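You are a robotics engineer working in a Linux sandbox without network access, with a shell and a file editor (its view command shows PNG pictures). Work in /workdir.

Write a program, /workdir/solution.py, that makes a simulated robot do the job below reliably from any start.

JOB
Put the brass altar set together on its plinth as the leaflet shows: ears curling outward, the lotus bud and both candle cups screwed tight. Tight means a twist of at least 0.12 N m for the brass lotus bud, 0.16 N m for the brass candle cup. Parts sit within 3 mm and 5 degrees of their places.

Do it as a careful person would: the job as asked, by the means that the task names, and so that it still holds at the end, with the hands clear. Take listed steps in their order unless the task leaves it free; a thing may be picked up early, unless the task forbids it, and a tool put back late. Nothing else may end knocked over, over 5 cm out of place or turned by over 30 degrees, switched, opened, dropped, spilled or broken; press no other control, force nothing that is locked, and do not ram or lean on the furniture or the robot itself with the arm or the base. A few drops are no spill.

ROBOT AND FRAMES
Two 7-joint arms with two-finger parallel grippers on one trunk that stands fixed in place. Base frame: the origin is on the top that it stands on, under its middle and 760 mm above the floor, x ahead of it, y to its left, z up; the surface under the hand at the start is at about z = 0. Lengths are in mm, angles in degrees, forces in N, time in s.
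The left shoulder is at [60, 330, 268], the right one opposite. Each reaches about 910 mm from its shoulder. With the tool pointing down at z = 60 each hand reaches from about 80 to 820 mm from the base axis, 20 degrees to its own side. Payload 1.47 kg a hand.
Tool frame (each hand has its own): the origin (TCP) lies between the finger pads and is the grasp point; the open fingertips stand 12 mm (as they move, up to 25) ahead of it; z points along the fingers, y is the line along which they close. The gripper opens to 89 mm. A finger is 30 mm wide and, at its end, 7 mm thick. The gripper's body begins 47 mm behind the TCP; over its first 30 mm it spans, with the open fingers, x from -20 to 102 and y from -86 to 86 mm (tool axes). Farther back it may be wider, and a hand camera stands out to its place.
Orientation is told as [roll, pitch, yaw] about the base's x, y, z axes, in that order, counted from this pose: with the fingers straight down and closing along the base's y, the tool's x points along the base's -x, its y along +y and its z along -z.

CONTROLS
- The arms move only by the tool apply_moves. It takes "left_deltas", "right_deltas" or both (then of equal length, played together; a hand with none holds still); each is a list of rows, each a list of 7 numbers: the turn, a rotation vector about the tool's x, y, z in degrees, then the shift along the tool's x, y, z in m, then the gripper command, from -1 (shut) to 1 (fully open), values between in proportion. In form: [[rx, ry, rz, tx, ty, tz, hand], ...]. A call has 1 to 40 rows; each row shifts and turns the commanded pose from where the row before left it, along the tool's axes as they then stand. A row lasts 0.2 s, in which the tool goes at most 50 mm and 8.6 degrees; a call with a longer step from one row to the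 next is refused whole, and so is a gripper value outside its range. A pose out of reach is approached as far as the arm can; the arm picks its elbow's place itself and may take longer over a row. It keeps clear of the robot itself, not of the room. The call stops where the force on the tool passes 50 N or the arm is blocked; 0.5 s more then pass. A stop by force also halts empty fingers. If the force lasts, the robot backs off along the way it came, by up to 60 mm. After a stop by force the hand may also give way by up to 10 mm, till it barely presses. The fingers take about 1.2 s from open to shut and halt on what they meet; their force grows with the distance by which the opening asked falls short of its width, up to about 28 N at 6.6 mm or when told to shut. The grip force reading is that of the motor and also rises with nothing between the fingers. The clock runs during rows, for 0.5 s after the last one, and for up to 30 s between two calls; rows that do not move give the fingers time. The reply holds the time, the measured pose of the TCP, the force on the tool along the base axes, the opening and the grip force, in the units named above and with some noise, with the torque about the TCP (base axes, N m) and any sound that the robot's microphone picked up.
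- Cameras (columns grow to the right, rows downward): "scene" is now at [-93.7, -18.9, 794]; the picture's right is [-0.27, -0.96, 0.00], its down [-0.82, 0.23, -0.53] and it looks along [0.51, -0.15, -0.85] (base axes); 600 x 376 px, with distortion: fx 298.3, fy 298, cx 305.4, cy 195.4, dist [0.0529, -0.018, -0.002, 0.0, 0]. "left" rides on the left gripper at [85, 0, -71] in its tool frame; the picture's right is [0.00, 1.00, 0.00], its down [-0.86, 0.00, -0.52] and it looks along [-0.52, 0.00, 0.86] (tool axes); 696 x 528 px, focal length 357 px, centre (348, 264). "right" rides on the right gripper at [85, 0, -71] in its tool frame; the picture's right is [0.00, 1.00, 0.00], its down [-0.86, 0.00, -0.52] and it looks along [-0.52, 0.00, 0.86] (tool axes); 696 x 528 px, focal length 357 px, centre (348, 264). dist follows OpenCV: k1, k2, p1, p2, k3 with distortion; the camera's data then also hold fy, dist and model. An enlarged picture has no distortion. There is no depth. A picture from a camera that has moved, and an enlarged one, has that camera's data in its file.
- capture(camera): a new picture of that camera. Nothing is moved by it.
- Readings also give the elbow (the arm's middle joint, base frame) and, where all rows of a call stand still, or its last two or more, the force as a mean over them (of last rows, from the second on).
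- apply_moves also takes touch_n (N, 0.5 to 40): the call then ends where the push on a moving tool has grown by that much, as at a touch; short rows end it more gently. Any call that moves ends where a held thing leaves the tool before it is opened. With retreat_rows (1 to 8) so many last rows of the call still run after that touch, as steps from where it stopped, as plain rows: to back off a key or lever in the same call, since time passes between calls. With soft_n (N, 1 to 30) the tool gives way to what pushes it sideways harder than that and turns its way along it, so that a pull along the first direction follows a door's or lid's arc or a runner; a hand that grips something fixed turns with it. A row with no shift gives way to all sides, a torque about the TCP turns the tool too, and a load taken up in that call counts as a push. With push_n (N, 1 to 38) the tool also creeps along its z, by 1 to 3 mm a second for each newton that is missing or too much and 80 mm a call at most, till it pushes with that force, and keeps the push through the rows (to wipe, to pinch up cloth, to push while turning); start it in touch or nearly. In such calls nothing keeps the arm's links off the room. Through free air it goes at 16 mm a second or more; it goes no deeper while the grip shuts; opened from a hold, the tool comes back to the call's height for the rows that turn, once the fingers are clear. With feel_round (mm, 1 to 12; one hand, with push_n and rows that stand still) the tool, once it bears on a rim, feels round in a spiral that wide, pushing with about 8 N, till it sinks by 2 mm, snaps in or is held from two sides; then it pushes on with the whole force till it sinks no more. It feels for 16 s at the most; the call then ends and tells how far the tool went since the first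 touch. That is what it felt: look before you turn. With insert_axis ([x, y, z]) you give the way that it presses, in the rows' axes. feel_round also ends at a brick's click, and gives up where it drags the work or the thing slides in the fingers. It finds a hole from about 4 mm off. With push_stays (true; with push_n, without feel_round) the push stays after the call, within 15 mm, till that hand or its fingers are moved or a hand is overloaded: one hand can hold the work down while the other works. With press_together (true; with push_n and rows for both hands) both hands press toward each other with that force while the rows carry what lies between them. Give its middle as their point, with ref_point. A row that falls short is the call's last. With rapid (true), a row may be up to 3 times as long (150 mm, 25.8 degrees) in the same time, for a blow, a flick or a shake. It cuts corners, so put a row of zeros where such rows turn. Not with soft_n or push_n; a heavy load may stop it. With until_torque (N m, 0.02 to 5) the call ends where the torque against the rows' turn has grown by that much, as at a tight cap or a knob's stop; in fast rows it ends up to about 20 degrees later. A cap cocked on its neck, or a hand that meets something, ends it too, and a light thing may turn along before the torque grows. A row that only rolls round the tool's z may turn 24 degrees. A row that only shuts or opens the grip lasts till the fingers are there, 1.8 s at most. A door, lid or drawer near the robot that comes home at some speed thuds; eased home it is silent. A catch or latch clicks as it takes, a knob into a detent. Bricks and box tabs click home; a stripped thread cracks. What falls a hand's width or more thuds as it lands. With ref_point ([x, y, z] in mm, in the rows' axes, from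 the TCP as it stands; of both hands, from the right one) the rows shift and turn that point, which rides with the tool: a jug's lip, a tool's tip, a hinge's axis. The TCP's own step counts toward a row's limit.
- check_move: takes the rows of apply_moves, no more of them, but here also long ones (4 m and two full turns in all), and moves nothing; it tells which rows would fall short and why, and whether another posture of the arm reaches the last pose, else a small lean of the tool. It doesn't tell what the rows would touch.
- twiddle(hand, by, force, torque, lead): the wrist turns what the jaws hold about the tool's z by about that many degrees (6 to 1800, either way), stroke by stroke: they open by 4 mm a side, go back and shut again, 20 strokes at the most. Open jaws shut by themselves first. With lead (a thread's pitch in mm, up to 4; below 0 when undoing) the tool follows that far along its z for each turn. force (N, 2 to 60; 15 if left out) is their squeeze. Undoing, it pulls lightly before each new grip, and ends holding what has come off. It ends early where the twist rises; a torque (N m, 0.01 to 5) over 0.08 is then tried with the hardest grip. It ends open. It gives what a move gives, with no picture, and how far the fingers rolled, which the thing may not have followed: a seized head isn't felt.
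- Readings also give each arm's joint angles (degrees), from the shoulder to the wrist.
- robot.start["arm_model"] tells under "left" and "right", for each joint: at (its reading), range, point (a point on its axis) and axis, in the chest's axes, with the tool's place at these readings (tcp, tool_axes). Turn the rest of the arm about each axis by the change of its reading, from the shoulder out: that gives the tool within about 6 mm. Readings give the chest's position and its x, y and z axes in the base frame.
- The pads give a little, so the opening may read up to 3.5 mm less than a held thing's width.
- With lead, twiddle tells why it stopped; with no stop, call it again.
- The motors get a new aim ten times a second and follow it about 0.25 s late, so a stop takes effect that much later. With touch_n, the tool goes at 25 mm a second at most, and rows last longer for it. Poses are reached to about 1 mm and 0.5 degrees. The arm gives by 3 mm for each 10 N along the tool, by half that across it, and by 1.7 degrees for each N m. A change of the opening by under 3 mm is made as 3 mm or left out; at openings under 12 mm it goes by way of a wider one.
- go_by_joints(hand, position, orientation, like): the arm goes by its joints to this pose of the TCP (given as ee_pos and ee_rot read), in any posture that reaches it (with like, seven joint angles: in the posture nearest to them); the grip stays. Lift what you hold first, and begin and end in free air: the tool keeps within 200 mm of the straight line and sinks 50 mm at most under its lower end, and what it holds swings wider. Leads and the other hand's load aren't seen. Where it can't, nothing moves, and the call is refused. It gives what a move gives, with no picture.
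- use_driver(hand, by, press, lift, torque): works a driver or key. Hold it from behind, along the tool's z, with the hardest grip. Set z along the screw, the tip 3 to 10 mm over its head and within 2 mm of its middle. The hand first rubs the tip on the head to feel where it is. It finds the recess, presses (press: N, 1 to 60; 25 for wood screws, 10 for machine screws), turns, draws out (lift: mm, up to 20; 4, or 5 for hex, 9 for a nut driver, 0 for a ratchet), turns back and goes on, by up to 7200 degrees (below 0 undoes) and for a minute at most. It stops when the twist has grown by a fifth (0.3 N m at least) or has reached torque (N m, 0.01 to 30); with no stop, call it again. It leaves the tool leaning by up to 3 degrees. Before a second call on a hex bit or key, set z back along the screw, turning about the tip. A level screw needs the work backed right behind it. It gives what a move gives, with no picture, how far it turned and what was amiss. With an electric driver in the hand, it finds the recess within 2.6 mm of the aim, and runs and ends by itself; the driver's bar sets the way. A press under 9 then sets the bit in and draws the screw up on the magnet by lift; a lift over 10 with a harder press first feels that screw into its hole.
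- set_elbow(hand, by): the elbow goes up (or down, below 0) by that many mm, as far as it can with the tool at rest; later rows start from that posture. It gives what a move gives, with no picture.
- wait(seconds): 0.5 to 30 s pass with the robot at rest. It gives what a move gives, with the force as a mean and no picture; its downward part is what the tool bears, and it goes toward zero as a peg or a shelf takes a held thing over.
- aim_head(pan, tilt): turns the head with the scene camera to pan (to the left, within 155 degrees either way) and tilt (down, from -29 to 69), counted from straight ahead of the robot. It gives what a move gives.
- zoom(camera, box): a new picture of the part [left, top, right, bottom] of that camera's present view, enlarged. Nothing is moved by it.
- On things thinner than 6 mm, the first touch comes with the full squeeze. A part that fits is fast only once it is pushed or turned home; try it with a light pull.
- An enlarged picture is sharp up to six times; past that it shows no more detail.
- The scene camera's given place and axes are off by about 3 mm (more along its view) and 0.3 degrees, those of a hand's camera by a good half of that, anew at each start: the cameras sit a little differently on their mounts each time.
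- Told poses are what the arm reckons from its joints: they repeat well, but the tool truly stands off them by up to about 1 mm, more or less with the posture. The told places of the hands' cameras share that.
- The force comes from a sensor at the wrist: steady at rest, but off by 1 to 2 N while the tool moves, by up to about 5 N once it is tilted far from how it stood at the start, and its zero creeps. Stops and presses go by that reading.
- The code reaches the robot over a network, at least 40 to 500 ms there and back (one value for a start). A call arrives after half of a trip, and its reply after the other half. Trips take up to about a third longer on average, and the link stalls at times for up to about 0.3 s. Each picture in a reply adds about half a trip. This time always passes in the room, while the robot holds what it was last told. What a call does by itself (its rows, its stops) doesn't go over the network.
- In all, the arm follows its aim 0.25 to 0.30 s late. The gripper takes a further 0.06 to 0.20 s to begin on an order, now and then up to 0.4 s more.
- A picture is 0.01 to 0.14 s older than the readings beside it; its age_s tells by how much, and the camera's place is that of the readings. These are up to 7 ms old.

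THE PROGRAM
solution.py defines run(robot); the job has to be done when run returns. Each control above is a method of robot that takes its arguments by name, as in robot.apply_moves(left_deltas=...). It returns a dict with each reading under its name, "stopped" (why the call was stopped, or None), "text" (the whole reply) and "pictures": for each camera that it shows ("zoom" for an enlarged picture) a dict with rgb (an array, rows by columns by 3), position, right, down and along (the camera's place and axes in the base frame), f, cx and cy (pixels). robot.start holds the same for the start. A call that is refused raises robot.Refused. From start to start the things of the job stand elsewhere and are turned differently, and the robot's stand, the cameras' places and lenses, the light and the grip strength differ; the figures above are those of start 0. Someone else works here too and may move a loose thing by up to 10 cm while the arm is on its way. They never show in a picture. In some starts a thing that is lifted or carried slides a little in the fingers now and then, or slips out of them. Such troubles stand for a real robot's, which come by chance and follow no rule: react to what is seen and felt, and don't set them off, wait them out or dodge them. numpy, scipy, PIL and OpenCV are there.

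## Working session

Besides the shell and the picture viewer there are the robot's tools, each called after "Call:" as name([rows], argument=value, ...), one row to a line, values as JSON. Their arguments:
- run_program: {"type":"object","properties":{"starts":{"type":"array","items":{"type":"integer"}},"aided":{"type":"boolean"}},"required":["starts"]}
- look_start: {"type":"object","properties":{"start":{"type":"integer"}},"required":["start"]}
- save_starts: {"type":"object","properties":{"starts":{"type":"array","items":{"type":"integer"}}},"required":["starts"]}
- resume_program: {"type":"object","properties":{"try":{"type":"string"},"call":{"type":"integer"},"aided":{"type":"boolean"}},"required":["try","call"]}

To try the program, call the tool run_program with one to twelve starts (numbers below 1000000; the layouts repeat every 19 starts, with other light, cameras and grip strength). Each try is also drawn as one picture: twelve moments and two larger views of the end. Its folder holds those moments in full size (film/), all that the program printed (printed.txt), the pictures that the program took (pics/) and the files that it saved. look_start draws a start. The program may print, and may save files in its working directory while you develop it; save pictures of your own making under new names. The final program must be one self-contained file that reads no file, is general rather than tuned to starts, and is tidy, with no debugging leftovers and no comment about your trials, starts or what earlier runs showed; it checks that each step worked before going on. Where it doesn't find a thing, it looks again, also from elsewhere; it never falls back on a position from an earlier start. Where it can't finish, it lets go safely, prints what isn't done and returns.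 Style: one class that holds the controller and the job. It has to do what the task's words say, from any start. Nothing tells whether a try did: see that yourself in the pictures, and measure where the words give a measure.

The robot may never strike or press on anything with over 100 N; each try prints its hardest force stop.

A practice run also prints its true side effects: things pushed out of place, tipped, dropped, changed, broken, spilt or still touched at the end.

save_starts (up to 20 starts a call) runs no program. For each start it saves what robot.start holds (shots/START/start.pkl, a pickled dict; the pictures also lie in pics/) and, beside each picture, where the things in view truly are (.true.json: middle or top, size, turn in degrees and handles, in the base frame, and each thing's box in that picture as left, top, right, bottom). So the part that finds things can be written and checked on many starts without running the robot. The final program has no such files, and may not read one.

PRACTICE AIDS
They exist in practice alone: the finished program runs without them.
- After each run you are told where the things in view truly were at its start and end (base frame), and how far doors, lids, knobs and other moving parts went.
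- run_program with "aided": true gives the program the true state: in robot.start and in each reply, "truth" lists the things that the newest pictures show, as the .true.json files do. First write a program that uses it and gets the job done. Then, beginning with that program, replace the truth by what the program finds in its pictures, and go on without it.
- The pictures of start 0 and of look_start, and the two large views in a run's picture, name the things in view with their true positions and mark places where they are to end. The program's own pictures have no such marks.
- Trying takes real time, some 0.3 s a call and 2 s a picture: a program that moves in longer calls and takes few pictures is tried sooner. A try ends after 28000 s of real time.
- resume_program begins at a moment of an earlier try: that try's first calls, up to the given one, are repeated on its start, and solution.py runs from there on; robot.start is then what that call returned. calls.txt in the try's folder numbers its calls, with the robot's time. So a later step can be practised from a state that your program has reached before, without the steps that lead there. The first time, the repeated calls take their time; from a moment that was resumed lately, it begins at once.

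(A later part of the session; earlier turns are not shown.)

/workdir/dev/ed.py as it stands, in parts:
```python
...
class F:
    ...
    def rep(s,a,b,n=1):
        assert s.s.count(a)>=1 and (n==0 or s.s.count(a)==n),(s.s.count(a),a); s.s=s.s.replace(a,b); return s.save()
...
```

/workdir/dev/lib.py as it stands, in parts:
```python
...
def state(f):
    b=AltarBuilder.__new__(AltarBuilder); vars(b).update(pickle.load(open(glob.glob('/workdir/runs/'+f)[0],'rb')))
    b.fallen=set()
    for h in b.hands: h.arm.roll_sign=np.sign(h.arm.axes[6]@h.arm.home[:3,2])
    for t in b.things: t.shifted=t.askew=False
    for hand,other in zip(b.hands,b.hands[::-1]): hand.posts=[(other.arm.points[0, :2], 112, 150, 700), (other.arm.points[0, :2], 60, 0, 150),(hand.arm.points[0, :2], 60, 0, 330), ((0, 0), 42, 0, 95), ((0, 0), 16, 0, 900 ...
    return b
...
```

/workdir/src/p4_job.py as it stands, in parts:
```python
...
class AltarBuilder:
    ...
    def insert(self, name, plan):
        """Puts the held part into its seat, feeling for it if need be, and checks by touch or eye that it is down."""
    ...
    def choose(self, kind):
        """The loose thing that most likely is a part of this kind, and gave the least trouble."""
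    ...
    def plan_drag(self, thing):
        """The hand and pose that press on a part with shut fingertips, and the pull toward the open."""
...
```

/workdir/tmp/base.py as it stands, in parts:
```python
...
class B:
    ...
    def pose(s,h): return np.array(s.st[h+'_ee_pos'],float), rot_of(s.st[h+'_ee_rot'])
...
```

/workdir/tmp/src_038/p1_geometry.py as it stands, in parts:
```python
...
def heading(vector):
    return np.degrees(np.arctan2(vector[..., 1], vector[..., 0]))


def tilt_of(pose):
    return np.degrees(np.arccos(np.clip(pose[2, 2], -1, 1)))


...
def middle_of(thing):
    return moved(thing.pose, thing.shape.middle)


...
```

```bash
cd /workdir && cat src/p4_job.py
```

```text
# ---------------------------------------------------------------- the leaflet

def hold_of(band, width, tips, across=0, leans=(0, 66), cants=(0,)):
    """A way to hold a part: the height and width of a band of it, and the least height of the fingertips.

    The jaws may close across a lying part or along it, lean between two angles, and cant round the part's axis.
    """
    leans = [lean for lean in range(-66, 67, 6) if leans[0] <= abs(lean) <= leans[1]]
    return Record(band=band, width=width, tips=tips, across=across, leans=leans, cants=cants)


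HOLDS = {'candlestick': hold_of(103.5, 24, 79), 'censer': hold_of(85, 58, 78.5), 'ear': hold_of(36, 6, 30),
         'lid': hold_of(11, 58, 8.5), 'bud': hold_of(18, 25, 10), 'pan': hold_of(10, 58, 3.5),
         'cup': hold_of(30, 26, 21)}
LYING_HOLDS = {**HOLDS, 'candlestick': hold_of(59.5, 30, 25), 'censer': hold_of(89, 58, 77.5),
               'ear': hold_of(38, 14, -20, leans=(30, 66)), 'pan': hold_of(6, 58, 0)}
SHIFTING_HOLDS = {'candlestick': [hold_of(59.5, 30, 25, leans=(0, 36), cants=(0, -25, 25))],
                  'censer': [],
                  'bud': [HOLDS['bud'], hold_of(19.5, 39, 0, across=90)],
                  'cup': [HOLDS['cup'], hold_of(20, 40, 0, across=90)],
                  'ear': [hold_of(30, 14, -20, leans=(0, 0)), LYING_HOLDS['ear']]}

# The steps in their order: what each part sits on, its pose there, and how deep the two overlap.
SEATS = {name: Record(kind=name.split()[-1], host=host, pose=pose, depth=depth) for name, host, pose, depth in (
    ('first candlestick', 'plinth', shift(-120, 0, 25), 7),
    ('second candlestick', 'plinth', shift(120, 0, 25), 7),
    ('censer', 'plinth', shift(0, 0, 25), 7),
    ('first ear', 'censer', shift(56.6, 0, 49), 15),
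    ('second ear', 'censer', turn(0, 0, 180) @ shift(56.6, 0, 49), 15),
    ('lid', 'censer', shift(0, 0, 86), 7),
    ('bud', 'lid', shift(0, 0, 34), 10.5),
    ('first pan', 'first candlestick', shift(0, 0, 105.8), 17),
    ('second pan', 'second candlestick', shift(0, 0, 105.8), 17),
    ('first cup', 'first candlestick', shift(0, 0, 110), 13),
    ('second cup', 'second candlestick', shift(0, 0, 110), 13))}

# The twist that counts as tight, and the length of thread that has to be screwed down.
THREADS = {'bud': Record(twist=0.12, length=6), 'cup': Record(twist=0.16, length=4.5)}

EAR_SLOTS = shift(25.7, 0, 6), shift(-39.3, 0, 6)
FINGER_ROOM = 12
CRUISE = 330
ATTEMPTS = 14
DEAREST = 170


def symmetries(kind):
    """The turns that leave a thing looking the same."""
    count = 24 if kind in ROUND else 1 if kind == 'ear' else 2
    return [turn(0, 0, 360 * i / count) for i in range(count)]


def nearest_symmetric(thing, pose):
    """Of the poses in which a thing looks as it does, the one that is turned least from a pose."""
    return max((thing.pose @ spin for spin in symmetries(thing.kind)), key=lambda same: same[:3, 0] @ pose[:3, 0])


def top_grips(kind):
    """The grips that hold a standing part from straight above; a grip is the tool's pose in the part's frame."""
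    hold = HOLDS[kind]
    at = 3 * (kind == 'ear'), 0, hold.tips + fingertip(hold.width)
    yaws = range(0, 360, 15 if kind in ROUND else 180)
    return [Record(grip=tool_pose(at, yaw), width=hold.width, cost=0) for yaw in yaws]


def leaning_grips(thing, level, hold, left):
    """Grips with which a loose part can be taken and set down at a tilt; each has the part's pose then, and a cost."""
    tilt, band, skin = tilt_of(thing.pose), moved(thing.pose, (0, 0, hold.band)), hand_shape(hold.width).skin
    headings = [heading(thing.pose[:3, 2])] if 10 < tilt < 170 else range(0, 180 if left == tilt else 360, 20)
    offsets = np.linspace(-1, 1, 17) * np.clip(16 - 0.66 * (band[2] - level), 8, 14)
    for toward in headings:
        righting = turn(0, 0, toward) @ turn(0, left - tilt, 0) @ turn(0, 0, -toward) @ shift(*-band)
        righting = raised(righting, -moved(righting @ thing.pose, thing.shape.points)[:, 2].min())
        for yaw, lean, cant in product((toward, toward + 180), hold.leans, hold.cants):
            tool = thing.pose @ turn(0, 0, cant) @ inv(thing.pose) @ tool_pose(band, yaw + hold.across, lean)
            ends = [raised(tool, -level), righting @ tool]
            if ends[1][2, 2] > -0.38:
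                continue
            cost = sum(3 * (1 - end[2, 2] ** 2) for end in ends) + abs(cant) / 3 + hold.across / 9
            if hold.width < np.ptp(thing.shape.points[:, 1]) - 2:  # the tips must also clear a wider belly
                ends.append(raised(inv(thing.pose) @ tool, 1.5 - hold.tips))
            depths = [(end[2, 3] + offsets * end[2, 0] - abs(end[2, :2]) @ (16, hold.width / 2 + 13) - 1.5)
                      / max(-end[2, 2], 0.1) for end in ends]
            depths = np.minimum(np.min(depths, 0) - abs(offsets) / 100, 14 - abs(offsets) / 10)
            grip = shift(offsets[depths.argmax()], 0, depths.max() - fingertip(hold.width))
            deep_enough = depths.max() > min(2, band[2] - level - 6)
            if deep_enough and swept([end @ grip for end in ends[:2]], skin)[..., 2].min() > 1:
                yield Record(grip=inv(thing.pose) @ tool @ grip, width=hold.width, turned=righting @ thing.pose,
                             cost=cost + 40 / max(depths.max(), 4))


def righting_grips(thing, level, tilts=None):
    """Grips that stand a part up, or tip it so far that it falls onto its foot or its side; the best come first."""
    tilts = tilts or [0] + [left for left in (25, 45, 60, 75) if left < tilt_of(thing.pose) - 70]
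    options = [option for left in tilts for option in leaning_grips(thing, level, LYING_HOLDS[thing.kind], left)]
    for option in options:
        option.cost += tilt_of(option.turned) / 2
    return sorted(options, key=lambda option: option.cost)


def shifting_grips(thing, level):
    """Grips that move a part as it stands or lies."""
    tilt = tilt_of(thing.pose)
    holds = [(HOLDS if tilt < 10 else LYING_HOLDS)[thing.kind]]
    if 10 < tilt < 170:
        holds = SHIFTING_HOLDS.get(thing.kind, holds)
    return [option for hold in holds for option in leaning_grips(thing, level, hold, tilt)]


# ---------------------------------------------------------------- the controller

class AltarBuilder:
    """Controls both arms and does the job. A step that fails raises RuntimeError and is tried anew."""

    def __init__(self, robot):
        self.robot, self.state = robot, dict(robot.start)
        self.hands = [Record(name=name, arm=arm_of(robot.start['arm_model'][name], robot.start['chest position']),
                             lens=view_of(robot.start['pictures'][name], np.eye(4)), side=side, opening=88,
                             mounts=[], tone=None, correction=np.eye(4), calibrated=False)
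                      for name, side in (('left', 1), ('right', -1))]
        self.hand = self.builder = self.hands[1]
        for hand, other in zip(self.hands, self.hands[::-1]):
            hand.posts = [(other.arm.points[0, :2], 112, 150, 700), (other.arm.points[0, :2], 60, 0, 150),
                          (hand.arm.points[0, :2], 60, 0, 330), ((0, 0), 42, 0, 95), ((0, 0), 16, 0, 900)]
        self.heights = np.zeros(CELLS, np.float32)
        self.things, self.built, self.begun, self.tight, self.fallen = [], {}, set(), set(), set()
        self.held, self.trying, self.failures = None, None, []

    # ------------------------------------------------------------ moving

    def call(self, control, **arguments):
        reply = getattr(self.robot, control)(**arguments)
        self.state.update(reply)
        return reply

    def reading(self, name):
        return np.array(self.state[f'{self.hand.name}_{name}'])

    def tool(self):
        pose = shift(*self.reading('ee_pos'))
        pose[:3, :3] = Rotation.from_euler('xyz', self.reading('ee_rot'), degrees=True).as_matrix()
        return pose @ turn(0, 180, 0)

    def rows(self, poses, pace, sweep):
        """The rows that lead through poses, at most pace mm and sweep degrees each."""
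        rows = []
        for last, pose in zip([self.tool(), *poses], poses):
            change = inv(last) @ pose
            count = int(max(norm(change[:3, 3]) / pace, norm(turn_of(change)) / sweep)) + 1
            spin, step = turn_of(change) / count, change[:3, 3] / count / 1000
            rows += [[*spin, *step @ turn(*i * spin)[:3, :3]] for i in range(count)]
        return rows

    def deltas(self, rows):
        grip = self.hand.opening / 44.5 - 1
        return {f'{self.hand.name}_deltas': [[*map(float, row), grip] for row in rows]}

    def follow(self, poses, pace=45, sweep=8, **guard):
        """Moves the working hand through poses; tells whether a guard stopped it."""
        rows = self.rows(poses, pace, sweep) + [[0] * 6]
        for first in range(0, len(rows), 40):
            stopped = self.call('apply_moves', **self.deltas(rows[first:first + 40]), **guard)['stopped']
            if self.held and ('left the tool' in str(stopped) or self.reading('opening') < self.held.width - 3.5):
                self.note_slip()
            if stopped and not guard:
                raise RuntimeError(stopped)
            if stopped:
                return True
        return False

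    def note_slip(self):
        """Finds whether a part that slipped is gone or only cocked in the fingers, and ends the step."""
        self.call('apply_moves', **self.deltas([[0] * 6] * 6))
        kind, self.held.width, self.trying = self.held.thing.kind, round(float(self.reading('opening'))), None
        if self.held.width < 3:
            self.held = None
        self.fallen.add(kind)
        raise RuntimeError(f'the {kind} slipped {"in" if self.held else "out of"} the fingers')

    def creep(self, goal, force=4):
        """Moves slowly to a pose; tells whether the hand touched something on the way."""
        return self.follow([goal], pace=5, sweep=3, touch_n=force)

    def settle(self, goal):
        """Creeps to a pose and corrects the place of the held part or the fingertips; tells whether it touched."""
        point = self.held.local[:3, 3] if self.held else (0, 0, 20)
        touched = self.creep(goal)
        for _ in range(4):
            miss = moved(goal, point) - moved(self.tool(), point)
            if touched or norm(miss * (1, 1, 0.3 if self.held else 1.5)) < (0.35 if self.held else 0.9):
                break
            touched = self.creep(shift(*miss * 0.55) @ self.tool())
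        return touched

    def open_to(self, opening):
        self.hand.opening = min(opening, 88)
        self.follow([])

    def jump(self, goal):
        """Goes to a high pose by the joints, which also brings the elbow up."""
        orientation = Rotation.from_matrix((goal @ turn(0, 180, 0))[:3, :3]).as_euler('xyz', degrees=True)
        (posture,), _ = solve(self.hand.arm, [goal])
        stopped = self.call('go_by_joints', hand=self.hand.name, position=goal[:3, 3].tolist(),
                            orientation=orientation.tolist(), like=posture.tolist())['stopped']
        if stopped:
            raise RuntimeError(stopped)

    def around_shoulder(self, azimuth, radius, z):
        return moved(shift(*self.hand.arm.points[0, :2], z) @ turn(0, 0, azimuth), (radius, 0, 0))

    def hub(self, pose):
        """A high pose in easy reach and clear of the head's post, near a pose and facing as it does."""
        out, side = (pose[:3, 3] - self.hand.arm.points[0])[:2], self.hand.side
        roll = np.clip((heading(pose[:3, 1]) - 90 - heading(out)) % 360, 25, 335)
        azimuth = side * max(side * heading(out), -72)
        return tool_pose(self.around_shoulder(azimuth, np.clip(norm(out), 280, 520), CRUISE), azimuth + roll)

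    def outer_points(self):
        """The skin of the working hand and of what it holds, in the tool frame, with room for that to sag."""
        skin = hand_shape(round(float(self.reading('opening')))).skin
        if not self.held:
            return skin
        load, up = moved(self.held.local, self.held.thing.shape.points[::3]), self.tool()[2, :3]
        arms, sag = load - (0, 0, 15), 12
        if tilt_of(self.tool() @ self.held.local) > 30:  # a lying part may swing down between the pads
            sag += norm(arms, axis=1).max() + (arms @ up).min()
        return np.vstack([skin, load, load - sag * up])

    def standing(self):
        return [thing for thing in self.things if not (self.held and thing is self.held.thing)]

    def beside(self, thing):
        return [other for other in self.standing() if other is not thing]

    def loose(self):
        return [thing for thing in self.standing() if not any(thing is other for other in self.built.values())]

    def maps(self, without=None):
        return relief(self.heights, self.beside(without))

    def headroom(self, poses):
        """How far each pose has to rise to clear everything, and any loose thing that was moved under it.

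        A tall thing is passed closely rather than overflown, as a part should not fall from high up.
        """
        arm = self.hand.arm
        points = np.hstack([swept(poses, self.outer_points()), forearm(arm, solve(arm, poses)[0])])
        tallest = max([30] + [moved(thing.pose, thing.shape.points)[:, 2].max() for thing in self.loose()])
        _, close, _, wide = np.maximum(intrusion(self.maps(), points), tallest - points[..., 2].min(1))
        return np.where(wide > close + (170 if self.held else np.inf), close, wide) + 10

    def cruise(self, goal):
        """Rises, swings over everything as the joints would, and comes down to a pose as far as is clear."""
        goal = raised(goal, max(self.headroom([goal])[0], 0))
        pace = 25 if self.held else 45
        for _ in range(3):
            path = swing(self.hand.arm, self.reading('joint angles'), self.tool(), goal)
            heights = path[:, 2, 3]
            needed = np.minimum(ndimage.maximum_filter1d(heights + self.headroom(path), 3), CRUISE + 90)
            if self.held:  # a part is carried no higher than it has to be
                heights[:] = np.maximum(np.minimum(heights, heights[0]), np.maximum.accumulate(needed))
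            else:
                heights[:] = np.maximum(heights, needed.max())
            if heights[0] > self.tool()[2, 3] + 3:
                self.follow(path[:1], pace)
            if heights[0] < self.tool()[2, 3] + 12:
                self.follow([*path[1:], goal], pace)
            if norm((self.tool() - goal)[:3, 3]) < 12 and norm(turn_of(inv(goal) @ self.tool())) < 5:
                return
            open_space = self.around_shoulder(0, 420, self.tool()[2, 3] + 60)
            self.creep(shift(*50 * unit(open_space - self.tool()[:3, 3])) @ self.tool())
        raise RuntimeError('the arm fell short of a pose')

    def travel(self, goal):
        """Goes over a pose; an empty hand first takes up a good posture, unless the way is short and easy."""
        far, joints = norm((goal - self.tool())[:2, 3]) > 130, self.reading('joint angles')
< truncated lines 279-729 >
            if not touched and self.measure(host, [near], 0.4, False) and self.measure(host, [view, near]):
                return places[best]
            self.withdraw(12)
        raise RuntimeError(f'the {thing.kind} cannot be brought over its seat')

    def withdraw(self, by):
        """Lifts the held part slowly; a part that takes its host along is set back and let straighten itself."""
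        start = self.tool()
        for lift in 3, 6, 6 + by:
            self.follow([raised(start, lift)], pace=2)
            if -self.reading('wrist_force')[2] > self.held.weight + 1.3:
                self.follow([start], pace=1.5)
                kind, width, self.held = self.held.thing.kind, self.held.width, None
                self.open_to(width + FINGER_ROOM)
                raise RuntimeError(f'the {kind} was wedged in its seat')

    def insert(self, name, plan):
        """Puts the held part into its seat, feeling for it if need be, and checks by touch or eye that it is down."""
        seat, thing = SEATS[name], self.held.thing
        host, rest = self.built[seat.host], THREADS[thing.kind].length if thing.kind in THREADS else 0
        entered, down = rest + 0.6 * (seat.depth - rest), rest + max(2, (seat.depth - rest) / 3)

        def height():
            return (self.tool() @ self.held.local - host.pose @ seat.pose)[2, 3]

        def press(force):
            return self.follow([raised(self.tool(), min(rest - height(), 0) - 6)], pace=1.5, touch_n=force)

        for attempt in range(5):
            place = self.hover(seat, plan, attempt > 0)
            touched = self.settle(raised(host.pose @ place @ inv(self.held.local), seat.depth + 3)) or press(3.5)
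            if attempt and entered < height() < seat.depth + 3:
                self.call('apply_moves', **self.deltas([[0] * 6] * 3), push_n=5, feel_round=1 + attempt,
                          insert_axis=(-self.tool()[2, :3]).tolist())
            if rest + 0.8 < height() < entered:
                touched = press(7)
            if touched and height() < entered:
                break
            self.withdraw(max(seat.depth - height(), 2))
        else:
            raise RuntimeError(f'the {thing.kind} does not go into its seat')
        if height() < down:
            self.built[name] = thing
        thing.host, thing.pose, self.held = host, host.pose @ place, None
        self.open_to(plan.width + FINGER_ROOM)
        if name not in self.built:  # a part that was cocked in the fingers straightens itself once it is free
            self.look_at_seat(name)

    def stroke(self, thing, final):
        """Turns a part on its stud, pressing it down so that its base cannot spin; gives the twist it took."""
        width = HOLDS[thing.kind].width
        back = -140 - self.reading('joint angles')[6] * self.hand.arm.roll_sign
        self.follow([self.tool() @ turn(0, 0, back * share) for share in (1 / 3, 2 / 3, 1)], sweep=23)
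        grips = [thing.pose @ option.grip for option in top_grips(thing.kind)]
        if self.settle(max(grips, key=lambda grip: grip[:3, 0] @ self.tool()[:3, 0])):
            raise RuntimeError(f'the {thing.kind} is not where it was')
        self.grip(thing, width)
        height, zero, twists = self.tool()[2, 3], self.reading('wrist_torque')[2], []
        for push in range(9, 20) if final else [7]:
            rows = [[0, 0, 2, 0, 0, 0]] * 5 if final else [[0] * 6] + [[0, 0, 23, 0, 0, 0]] * 12
            self.call('apply_moves', **self.deltas(rows), push_n=push)
            twists.append(self.reading('wrist_torque')[2] - zero)
            if self.tool()[2, 3] < height - 4:  # the fingers slide down the part
                break
        self.call('apply_moves', **self.deltas([[0] * 6] * 4), push_n=1)
        self.open_to(width + FINGER_ROOM)
        return np.mean(sorted(twists)[-3:])

    def screw(self, name):
        """Runs a part down its thread till it resists, then tightens it with a growing push."""
        thing, twist_felt = self.built[name], 0
        for _ in range(18):
            final = twist_felt > 0.045
            twist_felt = self.stroke(thing, final)
            if final and twist_felt >= THREADS[thing.kind].twist + 0.04:
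                self.tight.add(name)
                return
        raise RuntimeError(f'the {name} does not get tight')

    # ------------------------------------------------------------ the job

    def failures_at(self, thing):
        return sum(norm(pose[:2, 3] - middle_of(thing)[:2]) < 30 for pose in self.failures)

    def choose(self, kind):
        """The loose thing that most likely is a part of this kind, and gave the least trouble."""
        found = [thing for thing in self.loose()
                 if thing.kind == kind or thing.kind in look_alikes(kind) and not thing.sure]
        if not found:
            raise RuntimeError(f'no {kind} is in sight')
        return min(found, key=lambda thing: (thing.askew, thing.kind != kind, not thing.host, self.failures_at(thing),
                                             not thing.sure))

    def take(self, thing, plan, view):
        """Picks a thing up as planned; tells whether it was still there."""
        self.trying = thing.pose @ plan.grip
        if plan.hand is not self.hand:
            self.use(plan.hand)
            self.travel(self.trying)
        if not self.reach_for(thing, plan, view):
            self.failures.append(self.trying)
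            return False
        self.pick(thing, plan)
        self.trying = plan.goal @ plan.grip
        return True

    def plan_drag(self, thing):
        """The hand and pose that press on a part with shut fingertips, and the pull toward the open."""
        maps, level = self.maps(thing), self.level_at(middle_of(thing))
        pulls = ring(35, 0)
        ways = np.linspace(0, pulls, 7, axis=1)[:, 1:, None] + moved(thing.pose, thing.shape.points)
        gaps = [norm(ways[..., :2] - at, axis=-1) - radius for at, radius, *_ in self.hand.posts[1:]]
        gaps.append(under(ndimage.distance_transform_edt(maps[0] <= level + 1), ways) * CELL)
        pull = shift(*pulls[np.log(np.maximum(np.min(gaps, 0), 0.2)).sum((1, 2)).argmax()])
        spots = [(*moved(thing.pose, (0, 0, share * thing.shape.middle[2]))[:2], level + 7) for share in (1, 0.8, 1.2)]
        stances = (0, 0), (0, -9), (0, 9), (25, -14), (-25, 14)
        poses = np.array([tool_pose(spot, yaw, lean) @ shift(offset, 0, -fingertip(0))
                          for (lean, offset), spot, yaw in product(stances, spots, range(0, 360, 15))])
        for hand in self.by_rank():
            costs = sum(self.effort(hand, ends, hand_shape(0).skin, maps) for ends in (poses, pull @ poses))
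            if costs.min() < DEAREST:
                return Record(hand=hand, pose=poses[np.argmin(costs + 40 * (1 + poses[:, 2, 2]))], pull=pull)
        return None

    def drag(self, thing):
        """Draws a part out into the open under the shut fingertips; tells whether that could be done."""
        plan = self.plan_drag(thing)
        if not plan:
            return False
        self.use(plan.hand)
        self.travel(plan.pose)
        self.open_to(0)
        self.failures.append(plan.pose)  # a second try presses elsewhere
        height = np.ptp(moved(thing.pose, thing.shape.points)[:, 2])
        if self.approach(raised(plan.pose, -6)) and (self.tool() - plan.pose)[2, 3] < height:
            self.call('apply_moves', **self.deltas(self.rows([plan.pull @ self.tool()], 3, 1)), push_n=4,
                      insert_axis=(-self.tool()[2, :3]).tolist())
            thing.pose, thing.askew = plan.pull @ thing.pose, False
        self.follow([raised(self.tool(), 25)], pace=5)
        self.open_to(40)
        return True

    def make_room(self, thing):
        """Frees a part that cannot be gripped, by moving a neighbour or the part itself."""
        for other in self.blockers(thing):
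            view, other.shifted = self.examine(other), True
            plan = self.plan_shifting(other, least=100)
            if plan and self.take(other, plan, view):
                self.set_down(plan.goal)
                return
        if tilt_of(thing.pose) < 10 or not self.drag(thing):
            self.failures.append(shift(*middle_of(thing)))
            raise RuntimeError(f'the {thing.kind} cannot be gripped where it lies')

    def mount(self, name):
        """Brings a part to its seat, first standing it up within reach if need be."""
        seat = SEATS[name]
        for _ in range(12):
            if name in self.built:
                return
            thing = self.choose(seat.kind)
            if thing.askew or thing.kind in self.fallen and tilt_of(thing.pose) > 10 and self.failures_at(thing) > 2:
                self.drag(thing)
            self.use(self.builder)
            view = self.examine(thing)
            if thing.kind != seat.kind:
                continue
            plan, to_seat = self.plan_next(thing, seat)
            if not plan:
                self.make_room(thing)
            elif self.take(thing, plan, view):
                if to_seat:
                    self.begun.add(name)
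                    self.insert(name, plan)
                else:
                    self.set_down(plan.goal)
        raise RuntimeError(f'the {seat.kind} does not stay where it can be taken')

    def side_views(self, at, half):
        """Views of a place on the plinth from its two long sides."""
        views = []
        self.cruise(self.tool())
        self.open_to(88)
        for side in 1, -1:
            self.travel(self.lookout(at, [heading(side * self.built['plinth'].pose[:3, 1])], 30, half + 45, 30))
            views.append(self.look(at, half))
        return views

    def look_at_seat(self, name):
        """Looks whether a part that has left the fingers is in its seat, or has missed it and lies on top."""
        seat = SEATS[name]
        host, rest = self.built[seat.host], THREADS[seat.kind].length if seat.kind in THREADS else 0
        at = moved(host.pose @ seat.pose, SHAPES[seat.kind].middle)
        for other in self.loose():
            if other.kind == seat.kind and norm(middle_of(other) - at) < 25:
                self.things = self.beside(other)
        self.use(self.builder)
        thing = self.add(seat.kind, host.pose @ seat.pose, host)
        found = perch(self.side_views(at, thing.shape.radius + 30), thing, self.beside(thing))
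        miss = moved(found.pose, thing.shape.middle) - at
        if found.match < 0.5:
            self.things = self.beside(thing)
        elif norm(miss[:2]) < 3.5 and -3 < miss[2] < rest + 2.5 and tilt_of(found.pose) < 4:
            self.built[name] = thing
        else:
            thing.pose = found.pose

    def return_to(self, name):
        """Brings the fingers round a part that is in its seat."""
        thing, seat = self.built[name], SEATS[name]
        self.use(self.builder)
        self.examine(self.built['plinth'], moved(inv(self.built['plinth'].pose), middle_of(thing)) * (1, 1, 0.3))
        plan = self.plan_seating(thing, seat, top_grips(thing.kind))
        if not plan or plan.hand is not self.hand:
            raise RuntimeError(f'the {name} is out of reach')
        self.open_to(plan.width + FINGER_ROOM)
        if self.approach(raised(thing.pose @ plan.grip, 4)):
            raise RuntimeError(f'the {name} is not where it was')

    def step(self, name):
        """Does one step of the leaflet, or what is left of it."""
        if name in self.begun and name not in self.built:
            self.look_at_seat(name)
        self.mount(name)
        if SEATS[name].kind in THREADS:
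            if norm(self.tool()[:3, 3] - middle_of(self.built[name])) > 50:
                self.return_to(name)
            self.screw(name)
        self.trying = None

    def inspect(self):
        """Looks at the finished set from both sides; gives the parts that are not in their places."""
        plinth, faults = self.built['plinth'], []
        views = self.side_views(moved(plinth.pose, (0, 0, 110)), 145)
        seen = {'plinth': fit(plinth, views, self.beside(plinth), (3, 3, 1, 0.1, 0.1, 1)).pose}
        for name, seat in SEATS.items():
            thing = self.built[name]
            result = fit(thing, views, self.beside(thing), (3, 3, 3, 0.3, 0.3, 0.01 if thing.kind in ROUND else 1))
            seen[name] = result.pose
            miss = moved(seen[name] - seen[seat.host] @ seat.pose, thing.shape.middle)
            if result.match < 0.35 or abs(miss).max() > 4:  # 3 mm are allowed, and the cameras err by 1
                faults.append(name)
        return faults

    def put_aside(self):
        """Puts an ear back into its slot, or sets a part down on a free spot, the way up that it is held."""
        if self.held.slot is not None:
            self.set_down(self.held.slot)
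            return
        thing, maps = self.held.thing, self.maps()
        thing.pose = self.tool() @ self.held.local
        places, costs = self.free_places(thing, maps)
        goals = places @ resting(thing.kind, turn_of(thing.pose), 0, (0, 0, 0))
        self.set_down(goals[np.argmin(costs + self.effort(self.hand, goals @ inv(self.held.local),
                                                          hand_shape(self.held.width + FINGER_ROOM).skin, maps))])

    def let_go(self):
        """Sets down what the working hand still holds, opens it and lifts it clear."""
        with suppress(RuntimeError, self.robot.Refused):
            if self.held:
                self.put_aside()
        with suppress(RuntimeError, self.robot.Refused):
            if self.held:
                self.creep(raised(self.tool(), -self.tool()[2, 3]))
        self.held = None
        with suppress(RuntimeError, self.robot.Refused):
            if self.hand.opening == 0:
                self.open_to(float(self.reading('opening')) + FINGER_ROOM)
            self.cruise(self.hub(self.tool()))

    def unfinished(self):
        return [name for name, seat in SEATS.items()
                if name not in self.built or seat.kind in THREADS and name not in self.tight]

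    def run(self):
        faults = []
        for attempt in range(ATTEMPTS):
            try:
                self.survey(attempt)
                for name in self.unfinished():
                    self.step(name)
                earlier, faults = faults, self.inspect()
                if faults in ([], earlier):
                    break
            except (RuntimeError, self.robot.Refused) as trouble:
                print(f'Trouble: {trouble}.')
                if self.trying is not None:
                    self.failures.append(self.trying)
                self.let_go()
        with suppress(RuntimeError, self.robot.Refused):
            self.park()
        left = self.unfinished() or faults
        print(f'Not done: {", ".join(left)}.' if left else 'The altar set is put together.')


def run(robot):
    AltarBuilder(robot).run()
```

```bash
cd /workdir && sed -n 275,520p src/p4_job.py
```

```text
    def travel(self, goal):
        """Goes over a pose; an empty hand first takes up a good posture, unless the way is short and easy."""
        far, joints = norm((goal - self.tool())[:2, 3]) > 130, self.reading('joint angles')
        if not self.held and (far or abs(joints[2]) > 40 or joints[5] < 10):
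            self.cruise(self.hub(self.tool()))
            with suppress(self.robot.Refused):
                self.jump(self.hub(goal))
        self.cruise(goal)

    def approach(self, goal):
        """Goes over a pose and creeps straight down to it; tells whether the hand touched something."""
        self.cruise(goal)
        over = raised(goal, (self.tool() - goal)[2, 3])
        if norm((over - self.tool())[:3, 3]) > 2:
            self.follow([over])
        return self.creep(goal, 4 if self.held else 5)

    def park(self):
        """Swings the working arm aside and stretches it, feeling its way, so that its elbow is out of the way too."""
        if self.tool()[2, 3] < CRUISE - 10:
            self.cruise(self.hub(self.tool()))
        azimuth = 60 * self.hand.side
        near, far = (tool_pose(self.around_shoulder(azimuth, radius, 420), azimuth + 180) for radius in (430, 560))
        self.jump(near)
        if self.creep(far, 6):
            self.follow([near])

    def by_rank(self):
        """The hand that builds, then the one that only fetches."""
        return sorted(self.hands, key=lambda hand: hand is not self.builder)

    def use(self, hand):
        """Makes a hand the working one, with the other out of its way."""
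        if hand is not self.hand:
            self.park()
            self.hand = hand
        if not hand.calibrated:
            self.calibrate([])

    # ------------------------------------------------------------ seeing

    def look(self, at=None, half=0):
        """A view of the working hand's camera; enlarged to half mm round a point, if one is given."""
        hand, tool = self.hand, self.tool()
        if at is None:
            picture = self.robot.capture(camera=hand.name)['pictures'][hand.name]
        else:
            hand.lens.pose = tool @ twist(np.mean(hand.mounts, 0))
            size = np.array(hand.lens.rgb.shape[1::-1])
            reach = size * np.clip(half * hand.lens.f / norm(at - hand.lens.pose[:3, 3]) / size[1], 1 / 12, 0.499)
            middle = np.clip(project(hand.lens, at), reach, size - reach)
            box = np.clip(np.r_[middle - reach, middle + reach], 0, np.r_[size, size])
            picture = self.robot.zoom(camera=hand.name, box=box.tolist())['pictures']['zoom']
        view = view_of(picture, hand.correction)
        mount = inv(tool) @ view.told
        hand.mounts.append(np.r_[mount[:3, 3], turn_of(mount)])
        view.hand, view.tone, view.tool = hand, hand.tone, view.told @ inv(twist(np.mean(hand.mounts, 0)))
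        view.blinds = [Record(shape=hand_shape(round(float(self.reading('opening')))).fingers, pose=view.tool)]
        view.held = [thing_of(self.held.thing.kind, view.tool @ self.held.local)] if self.held else []
        view.blind = silhouette(view, view.blinds + view.held, 8)
        view.blind[-30:] = True
        return view

    def sweep(self, hand, stations):
        """Views from high poses round a hand's shoulder, each given by azimuth, radius and lean."""
        self.hand, views = hand, []
        for azimuth, radius, lean in stations:
            azimuth *= hand.side
            with suppress(self.robot.Refused):
                self.jump(tool_pose(self.around_shoulder(azimuth, radius, 420), azimuth + 180, lean))
                views.append(self.look())
                views[-1].blind |= chain_mask(views[-1], [
                    arm_chain(other.arm, self.state[f'{other.name}_joint angles']) for other in self.hands])
        for view in views:
            view.tone = hand.tone = hand.tone or table_tone(views[:6])
            view.materials = materials(view, hand.tone)
        return views

    def calibrate(self, views):
        """Finds the true place of the working hand's camera by turning the hand over the plinth."""
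        hand, at = self.hand, middle_of(self.built['plinth'])
        views = [view for view in views if view.hand is hand]
        facing = heading(at - hand.arm.points[0]) + 180
        self.jump(self.hub(tool_pose(at, facing)))
        for z, roll in (270, -110), (270, 0), (270, 110), (160, 110), (160, 0), (160, -110):
            self.cruise(tool_pose((*at[:2], z), facing + roll))
            views.append(self.look(at + (0, 0, 16), 75))
        plinth = thing_of('plinth', self.built['plinth'].pose)
        for view in views:
            view.blinds = view.blinds + [thing for thing in self.things if thing.kind != 'plinth']
        hand.correction, hand.calibrated = fit_camera(views, [plinth]), True
        self.move_thing(self.built['plinth'], plinth.pose)

    def level_at(self, at):
        """The height of what a loose thing at a place rests on."""
        for thing in self.things:
            if thing.shape.material != 'brass':
                x, y, z = thing.shape.points.max(0)
                if (abs(moved(inv(thing.pose), (*at[:2], 0))[:2]) < (x, y)).all():
                    return z
        return 0

    def add(self, kind, pose, host=None):
        thing = thing_of(kind, pose)
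        thing.host, thing.sure = host, host is not None or len(look_alikes(kind)) == 1
        thing.shifted = thing.askew = False
        self.things.append(thing)
        return thing

    def move_thing(self, thing, pose):
        """Notes a thing's new pose; what sits on it goes along."""
        for other in self.things:
            if other.host is thing:
                self.move_thing(other, pose @ inv(thing.pose) @ other.pose)
        thing.pose = pose

    def survey(self, attempt):
        """Looks the table over from above, from other places at each attempt, and finds all things anew."""
        builder, helper = self.by_rank()
        for self.hand in helper, builder:
            self.hand.opening = 88
            self.follow([raised(self.tool(), max(CRUISE + 70 - self.tool()[2, 3], 0))])
        self.park()
        first, last, radius = ((75, -30, 430), (60, -30, 400), (80, 75, 480))[attempt % 3]
        side_views = self.sweep(helper, [(azimuth, 430, -25) for azimuth in range(-70, last, 35)])
        self.park()
        views = self.sweep(builder, [(azimuth, radius, -25) for azimuth in range(first, -81, -30)]
                           + [(azimuth, radius - 70, 0) for azimuth in range(first - 135, first, 60)])
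        self.find_built(side_views + views)
        self.find_loose(side_views + views)
        self.heights = carve(side_views[:2] + views, self.things)
        for at, radius, *_ in builder.posts[1:]:
            cv2.circle(self.heights, cell_of(at).astype(int).tolist(), int((radius + 45) / CELL), 0, -1)
        if not builder.calibrated:
            self.calibrate(views)
        if not self.begun:
            places = np.array([middle_of(thing) for thing in self.things])
            self.builder = min(self.hands, key=lambda hand: norm(places - hand.arm.points[0], axis=1).max())

    def wanted(self):
        return [seat.kind for name, seat in SEATS.items() if name not in self.built]

    def missing(self):
        """The wanted kinds for which no loose thing of their look is known."""
        kinds = sorted(self.wanted(), key=lambda kind: kind in self.fallen)
        for thing in self.loose():
            alike = [kind for kind in kinds if kind in look_alikes(thing.kind)]
            if alike:
                kinds.remove(alike[0])
        return kinds

    def find_built(self, views):
        """Finds the plinth and what is already built on it."""
        found = detect(views, [], ['plinth'])
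        if not found:
            raise RuntimeError('the plinth is not in sight')
        for hand in self.by_rank():
            own, plinth = [view for view in views if view.hand is hand], thing_of('plinth', found[0].pose)
            if own:
                fit_camera(own, [plinth])
            if hand is self.builder:
                found[0].pose = plinth.pose
            for view in own:
                view.pose = found[0].pose @ inv(plinth.pose) @ view.pose
        before, self.things = self.built, []
        pose = nearest_symmetric(found[0], before.get('plinth', found[0]).pose)
        self.built = {'plinth': self.add('plinth', pose)}
        for name, seat in SEATS.items():
            if name in before and seat.host in self.built:
                thing = thing_of(seat.kind, pose @ inv(before['plinth'].pose) @ before[name].pose)
                share = support(views, thing, self.things)
                if share is None or share > 0.3:
                    self.built[name] = self.add(seat.kind, thing.pose, self.built[seat.host])
        self.tight &= set(self.built)

    def find_loose(self, views):
        """Finds the block with the ears and the loose parts, first those that are plain to see."""
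        slots = []
        for block in detect(views, self.things, ['block']):
            block = self.add('block', block.pose)
            ears = [thing_of('ear', block.pose @ flip @ slot) for flip in symmetries('block') for slot in EAR_SLOTS]
            shares = np.array([support(views, ear, []) or 0 for ear in ears])
            slots = [(shares[i], ears[i].pose, block) for i in (shares.argmax(), shares.argmax() ^ 1)]
        for least, most in (0.55, 1), (0.3, 0.55):  # polished brass may mirror the table over much of a small part
            for share, pose, block in slots:
                if least < share <= most and 'ear' in self.missing():
                    self.add('ear', pose, block)
            for thing in detect(views, self.things, self.missing(), least, self.level_at):
                self.add(thing.kind, thing.pose)
            for kind in sorted(self.fallen.intersection(self.missing())):
                self.find_askew(views, kind)

    def find_askew(self, views, kind):
        """Seeks a fallen part that leans on a known thing; its pose is found only roughly."""
        near = relief(0, self.things)[-1] > 0
        for thing in detect(views, self.things, [kind], 0.25, lambda at: 0 if under(near, at) else None, leaning_rests):
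            self.add(thing.kind, thing.pose).askew = True

    def measure(self, thing, views, enough=0.55, keep=True):
        """Fits a standing thing to close views; tells whether it was where it should be."""
        if thing.host or thing.kind not in HOLDS:
            spread = 4, 4, 0.02 if thing.host else 0.5, 0.1, 0.1, 0.01 if thing.kind in ROUND else 3
            result = fit(thing, views, self.beside(thing), spread)
            if thing.kind == 'ear':  # it may lean in its slot
                leaning = fit(thing, views, self.beside(thing), (4, 4, 0.1, 0.1, 6, 3), thing.pose)
                result = leaning if leaning.match > result.match + 0.1 and tilt_of(leaning.pose) > 4 else result
            result.kind = thing.kind
        else:
            result = identify(views, thing, self.beside(thing), self.level_at(middle_of(thing)), self.wanted())
        if result.match >= enough and keep:
            thing.kind, thing.shape, thing.sure = result.kind, SHAPES[result.kind], True
            self.move_thing(thing, result.pose)
        return result.match >= enough

    def fit_held(self, trust=0.25):
        """Looks how the held part lies in the fingers; a part that slides also swings toward its heavy side."""
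        thing = thing_of(self.held.thing.kind, self.tool() @ self.held.local)
        view = self.look(middle_of(thing), thing.shape.radius + 16)
        (thing,), view.held, pads = view.held, [], view.tool @ shift(0, 0, 15)
        lever = (middle_of(thing) - pads[:3, 3]) @ np.cross(pads[:3, 1], (0, 0, 1))
        by_edges = lies_flat(self.held.thing)  # an ear that is held so can swing, but has no room to slide
        swings = by_edges or thing.kind == 'candlestick'
        spread = 0.15 if thing.kind == 'ear' else 1, 0.5, 0.1, 0.05, 1.5 if swings else 0.1, 0.2
        results = [fit(thing, [view], self.standing(), spread, pads, (3, 2, 1, 1))]
        for drop in () if by_edges else range(-3, 33, 5):
            slid = thing_of(thing.kind, raised(pads @ turn(0, 0.03 * drop * lever, 0) @ inv(pads) @ thing.pose, -drop))
            spread = 0.05 + abs(pads[2, 0]), 0.5, 2, 0.1, 0.3, 0.2
            results.append(fit(slid, [view], self.standing(), spread, pads, (5, 3, 2, 1, 1)))
        best = max(results, key=lambda result: result.match + result.ends + trust * (result is results[0]))
        if best.match > 0.55 and best.count >= 25:
            self.held.local = inv(view.tool) @ best.pose

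    def lookout(self, at, facing, ahead=0, gap=55, lean=0):
        """The best pose from which the working hand looks down on a point, about toward one of the headings."""
        choices = list(product(range(0, 360, 15), (0, 30), (-60, -30, 0, 30, 60), (0, 110)))
        yaws, leans, offsets, rise = np.transpose(choices)
        points = self.outer_points()
        poses = np.array([tool_pose(at, *choice[:2]) @ shift(-choice[2], 0, -gap - points[:, 2].max())
                          for choice in choices])
        rise = np.maximum(self.headroom(poses), rise)
        poses[:, 2, 3] += rise
        costs = (self.effort(self.hand, poses, points, self.maps())
                 + rise / 20 + abs(offsets - ahead) / 10 + abs(leans - lean) / 4
                 + np.min([abs((yaws - yaw + 180) % 360 - 180) for yaw in facing], 0) / 12)
        if np.isinf(costs.min()):
```

```bash
cd /workdir && sed -n 520,735p src/p4_job.py
```

```text
        if np.isinf(costs.min()):
            raise RuntimeError('a place cannot be looked at from close by')
        return poses[costs.argmin()]

    def search(self, thing):
        """Looks from high up for a thing that was moved."""
        across = heading(thing.pose[:3, 1] * np.sign(thing.pose[:3, 1] @ (self.hand.arm.points[0] - middle_of(thing))))
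        self.cruise(self.hub(tool_pose(middle_of(thing), across)))
        view = self.look()
        view.materials = materials(view, self.hand.tone)
        around = np.zeros(view.blind.shape, np.uint8)
        fill(around, project(view, middle_of(thing) + ring(thing.shape.radius + 130, 0)))
        view.blind |= around == 0
        found = detect([view], self.beside(thing), [thing.kind])
        if not found:
            raise RuntimeError(f'the {thing.kind} is not where it was')
        thing.kind, thing.shape, thing.sure = found[0].kind, found[0].shape, len(look_alikes(thing.kind)) == 1
        self.move_thing(thing, found[0].pose if thing.kind in HOLDS else nearest_symmetric(found[0], thing.pose))

    def examine(self, thing, at=None, facing=None):
        """Measures a thing from close above a point of it, following it if it was moved; gives the view."""
        at = np.r_[thing.shape.middle[:2], thing.shape.points[:, 2].max()] if at is None else at
        for _ in range(3):
            point = moved(thing.pose, at) if tilt_of(thing.pose) < 10 else middle_of(thing)
            if thing.kind == 'ear' and thing.host:
                facing = heading(thing.pose[:3, 1]), heading(-thing.pose[:3, 1])
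            flat = thing.kind == 'plinth'
            self.trying = self.lookout(point, facing or [heading(self.hand.arm.points[0] - point)], 60 * flat)
            self.travel(self.trying)
            view = self.look(point, 85) if flat else self.look(middle_of(thing), thing.shape.radius * 0.8 + 14)
            if self.measure(thing, [view]):
                return view
            self.failures.append(self.trying)
            base = thing
            while base.host:
                base = base.host
            self.search(base)
        raise RuntimeError(f'the {thing.kind} cannot be made out')

    # ------------------------------------------------------------ planning

    def effort(self, hand, poses, points, maps):
        """The cost of tool poses: strain, crowding, and nearness to poses that failed before."""
        poses = np.asarray(poses)
        joints, met = solve(hand.arm, poses)
        costs = np.where(met, strain(hand.arm, poses, joints), np.inf)
        fine = np.isfinite(costs)
        if fine.any():
            costs[fine] += (crowding(maps, hand.posts, swept(poses[fine], points))
                            + crowding(maps, [], forearm(hand.arm, joints[fine])))
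        for failed in self.failures:
            costs += 8 * (norm((poses - failed)[:, :3] * (1, 1, 1, 0.015), axis=(1, 2)) < 0.7)
        return costs

    def plan(self, thing, options, goals):
        """The cheapest hand, grip and goal for a thing; goals gives an option's poses for it and their costs."""
        maps = self.maps(thing)
        best = Record(cost=DEAREST)
        for hand, width in product(self.by_rank(), sorted({option.width for option in options})):
            skin = np.vstack([hand_shape(width + room).skin for room in (0, FINGER_ROOM)])
            alike = [option for option in options if option.width == width]
            taking = self.effort(hand, [thing.pose @ option.grip for option in alike], skin, maps)
            taking += 40 * (hand is not self.builder)
            costs = np.where(taking < 110, taking, np.inf) + [option.cost for option in alike]
            for i in np.argsort(costs)[:24]:
                if costs[i] < best.cost:
                    poses, extra = goals(alike[i])
                    totals = costs[i] + extra + self.effort(hand, poses @ alike[i].grip, skin, maps)
                    if totals.min() < best.cost:
                        best = Record(cost=totals.min(), hand=hand, grip=alike[i].grip, width=width,
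                                      goal=poses[totals.argmin()], awkward=taking[i] > 36)
        return best if best.cost < DEAREST else None

    def plan_seating(self, thing, seat, options):
        """Plans to take a part straight to its seat."""
        places = np.array([self.built[seat.host].pose @ seat.pose @ spin for spin in symmetries(thing.kind)])
        return self.plan(thing, options, lambda _: (places, norm(turn_of(inv(thing.pose) @ places), axis=1) / 200))

    def free_places(self, thing, maps):
        """Frames on free spots in easy reach, away from the table's edge and foreign things, and their costs."""
        shoulder = shift(*self.builder.arm.points[0, :2], 0)
        spots = np.array([moved(shoulder @ turn(0, 0, azimuth), (radius, 0, 0))
                          for azimuth in range(-70, 71, 5) for radius in range(290, 561, 30)])
        room, to_foreign = (under(ndimage.distance_transform_edt(heights == 0), spots) * CELL
                            for heights in (maps[0], self.heights))
        costs = (norm(spots - middle_of(thing), axis=1) / 80 + np.maximum(thing.shape.radius + 50 - room, 0) / 3
                 + np.maximum(180 - to_foreign, 0) / 30)
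        chosen = []
        for i in np.argsort(costs):
            if len(chosen) < 10 and all(norm(spots[i] - spots[j]) > 65 for j in chosen):
                chosen.append(i)
        costs[room < thing.shape.radius + 10] = np.inf
        places = np.array([shift(*spots[i]) @ turn(0, 0, yaw) for i in chosen for yaw in range(0, 360, 20)])
        return places, np.repeat(costs[chosen], 18) + norm(turn_of(places), axis=1) / 100

    def plan_standing(self, thing, options):
        """Plans to stand a part on a free spot."""
        places, extra = self.free_places(thing, self.maps(thing))
        return self.plan(thing, options, lambda option: (places @ option.turned, extra))

    def plan_shifting(self, thing, wished=(), least=0):
        """Plans to move a part some least way to a free spot, turned so that one of the wished grips suits it there."""
        maps, level = self.maps(thing), self.level_at(middle_of(thing))
        places, extra = self.free_places(thing, maps)
        poses = places @ shift(*-middle_of(thing)[:2], -level) @ thing.pose
        extra[norm(places[:, :2, 3] - middle_of(thing)[:2], axis=1) < least] = np.inf
        then = [self.effort(self.builder, poses @ option.grip, hand_shape(option.width + FINGER_ROOM).skin, maps)
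                for option in wished]
        extra += np.min(then + [np.full(len(poses), 60)], 0) * bool(wished)
        return self.plan(thing, shifting_grips(thing, level), lambda _: (poses, extra))

    def next_grips(self, thing, seat):
        """The grips for the next move of a part, and whether that leads to its seat or only stands it up."""
        if tilt_of(thing.pose) < (32 if thing.host else 10):
            return [option for option in top_grips(thing.kind) if abs((thing.pose @ option.grip)[2, 1]) < 0.2], True
        level = self.level_at(middle_of(thing))
        if thing.kind != 'ear':
            return righting_grips(thing, level), False
        # An ear cannot stand, so a leaning hand seats it; on its other face, it lets the hand lean the other way.
        options = righting_grips(thing, level)
        costs = self.effort(self.builder, [self.built[seat.host].pose @ seat.pose @ option.grip for option in options],
                            hand_shape(LYING_HOLDS['ear'].width + FINGER_ROOM).skin, self.maps(thing))
        if costs.min() > 100:
            return righting_grips(thing, level, [-14]), False
        return [option for option, cost in zip(options, costs) if cost < costs.min() + 25], True

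    def plan_next(self, thing, seat):
        """The next move of a part, and whether it leads to its seat; an awkward part is shifted first."""
        options, to_seat = self.next_grips(thing, seat)
        direct = self.plan_seating(thing, seat, options) if to_seat else self.plan_standing(thing, options)
        if direct and (thing.shifted or not direct.awkward) or thing.host:
            return direct, to_seat
        lying = tilt_of(thing.pose) > 10
        shifting = self.plan_shifting(thing, options[:3] if lying else ())
        if not shifting or direct and lying and shifting.awkward:
            return direct, to_seat
        thing.shifted = True
        return shifting, False

    def blockers(self, thing):
        """The loose parts round a thing that can be moved away, nearest first."""
        def gap(other):
            return norm(middle_of(other) - middle_of(thing)) - other.shape.radius - thing.shape.radius

        parts = [other for other in self.beside(thing) if other.kind in HOLDS and not (other.host or other.shifted)]
        return sorted((other for other in parts if gap(other) < 50), key=gap)

    # ------------------------------------------------------------ handling

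    def reach_for(self, thing, plan, view):
        """Brings the open fingers round a thing, and looks once more that it is between them."""
        self.open_to(plan.width + FINGER_ROOM)
        if self.approach(raised(thing.pose @ plan.grip, 6)):
            return False
        near = self.look(middle_of(thing), thing.shape.radius * 0.8 + 10)
        spread = np.minimum(resting_spread(thing), (2, 2, 0.3, 0.1, 0.1, 2))
        close = fit(thing, [near], self.beside(thing), spread, reaches=(3, 2, 1))
        if close.match < 0.45 and close.count > 15:
            return False
        if not lies_flat(thing):
            thing.pose = fit(thing, [view, near], self.beside(thing), spread, reaches=(2, 1, 1)).pose
            return not self.settle(thing.pose @ plan.grip)
        thing.pose = close.pose
        if not self.settle(raised(thing.pose @ plan.grip, 3)):  # a flat thing is taken right at the table top
            self.creep(raised(self.tool(), -9), 3)
        self.follow([raised(self.tool(), 0.7)])
        return (self.tool() - thing.pose @ plan.grip)[2, 3] < 2

    def grip(self, thing, width):
        self.open_to(0)
        if abs(self.reading('opening') - width) > 3:
            raise RuntimeError(f'the fingers missed the {thing.kind}')

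    def pick(self, thing, plan):
        self.grip(thing, plan.width)
        local = inv(self.tool()) @ thing.pose
        local[1, 3] -= moved(local, plan.grip[:3, 3])[1]
        slot = thing.pose if thing.kind == 'ear' and thing.host else None
        self.held, thing.host = Record(thing=thing, local=local, width=plan.width, weight=0, slot=slot), None
        self.follow([raised(self.tool(), 22)], pace=4)

    def set_down(self, goal):
        """Lowers the held part to a pose in which it rests, and lets go of it."""
        thing, width = self.held.thing, self.held.width
        self.cruise(goal @ inv(self.held.local))
        self.fit_held()
        pose = goal @ inv(self.held.local)
        if not (self.approach(raised(pose, 20)) or self.creep(raised(pose, -20), 3)):
            raise RuntimeError(f'the {thing.kind} did not meet the table')
        thing.pose, self.held = goal, None
        self.open_to(width + FINGER_ROOM)

    def hover(self, seat, plan, doubtful):
        """Brings the held part just over its seat, measuring both; gives the part's place on its host."""
        thing, host = self.held.thing, self.built[seat.host]
        entry = seat.pose[:3, 3] + (0, 0, seat.depth)
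        across = heading(self.built['plinth'].pose[:3, 1])
        facing = [heading((plan.goal @ plan.grip)[:3, 1]) - 90] if seat.host == 'plinth' else [across, across + 180]
        places = np.array([seat.pose @ spin for spin in symmetries(thing.kind)])
        for attempt in range(4):
            view = self.examine(host, entry, facing)
            self.fit_held(0.03 if doubtful or attempt else 0.25)
            poses = host.pose @ places @ inv(self.held.local)
            costs = self.effort(self.hand, poses, hand_shape(plan.width + FINGER_ROOM).skin, self.maps())
            best = np.argmin(costs + norm(turn_of(inv(self.tool()) @ poses), axis=1) / 60)
            self.trying, self.held.weight = poses[best], -self.reading('wrist_force')[2]
            if costs[best] > 120:
                raise RuntimeError(f'the seat of the {thing.kind} is out of reach')
            touched = self.approach(raised(poses[best], seat.depth + 12))
            near = self.look(moved(host.pose, entry if seat.host == 'plinth' else (entry + host.shape.middle) / 2), 75)
            if not touched and self.measure(host, [near], 0.4, False) and self.measure(host, [view, near]):
                return places[best]
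            self.withdraw(12)
        raise RuntimeError(f'the {thing.kind} cannot be brought over its seat')

    def withdraw(self, by):
```

```bash
cd /workdir && python3 - <<'E'
import sys; sys.path.insert(0,'dev')
from ed import F
f=F(4); f.rep("stances = (0, 0), (0, -9), (0, 9), (25, -14), (-25, 14)","stances = (0, 0), (0, -9), (0, 9), (25, -14), (-25, 14), (38, -14), (-38, 14)")
E
grep -n "stances =" src/p4_job.py; ./build.sh tail; cat > tmp/t12.py <<'E'
exec(open('/workdir/dev/lib.py').read())
f=sorted(glob.glob('/workdir/runs/039_start105/mount_*.pkl'),key=lambda f:int(f.split('_')[-1][:-4]))[-1]
b=state(f[14:]); b.failures=[]; t=b.choose('bud'); print(middle_of(t),tilt_of(t.pose),heading(t.pose[:3,2]))
import time; t0=time.time()
p=b.plan_drag(t); print(time.time()-t0)
print(p and (p.hand.name,p.pose.round(2),p.pull[:3,3]))
E
python3 tmp/t12.py; (time python3 dev/mc.py 0:25 cup bud) 2>&1 | tail -8
```

```text
845:        stances = (0, 0), (0, -9), (0, 9), (25, -14), (-25, 14), (38, -14), (-38, 14)
1914 solution.py
[  84.   -426.     12.45] 90.0 -111.1764705882353
0.32666921615600586
('right', array([[   0.39,   -0.87,   -0.31,   84.69],
       [  -0.68,   -0.5 ,    0.53, -433.29],
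       [  -0.62,    0.  ,   -0.79,   35.13],
       [   0.  ,    0.  ,    0.  ,    1.  ]]), array([ 10.82, -33.29,   0.  ]))
== cup 0 of 25 1.7s
bud 1 019_start31 tilt90 at [426.   6.] r497  FAIL
== bud 1 of 25 1.6s

real	1m23.362s
user	1m20.855s
sys	0m1.760s
```

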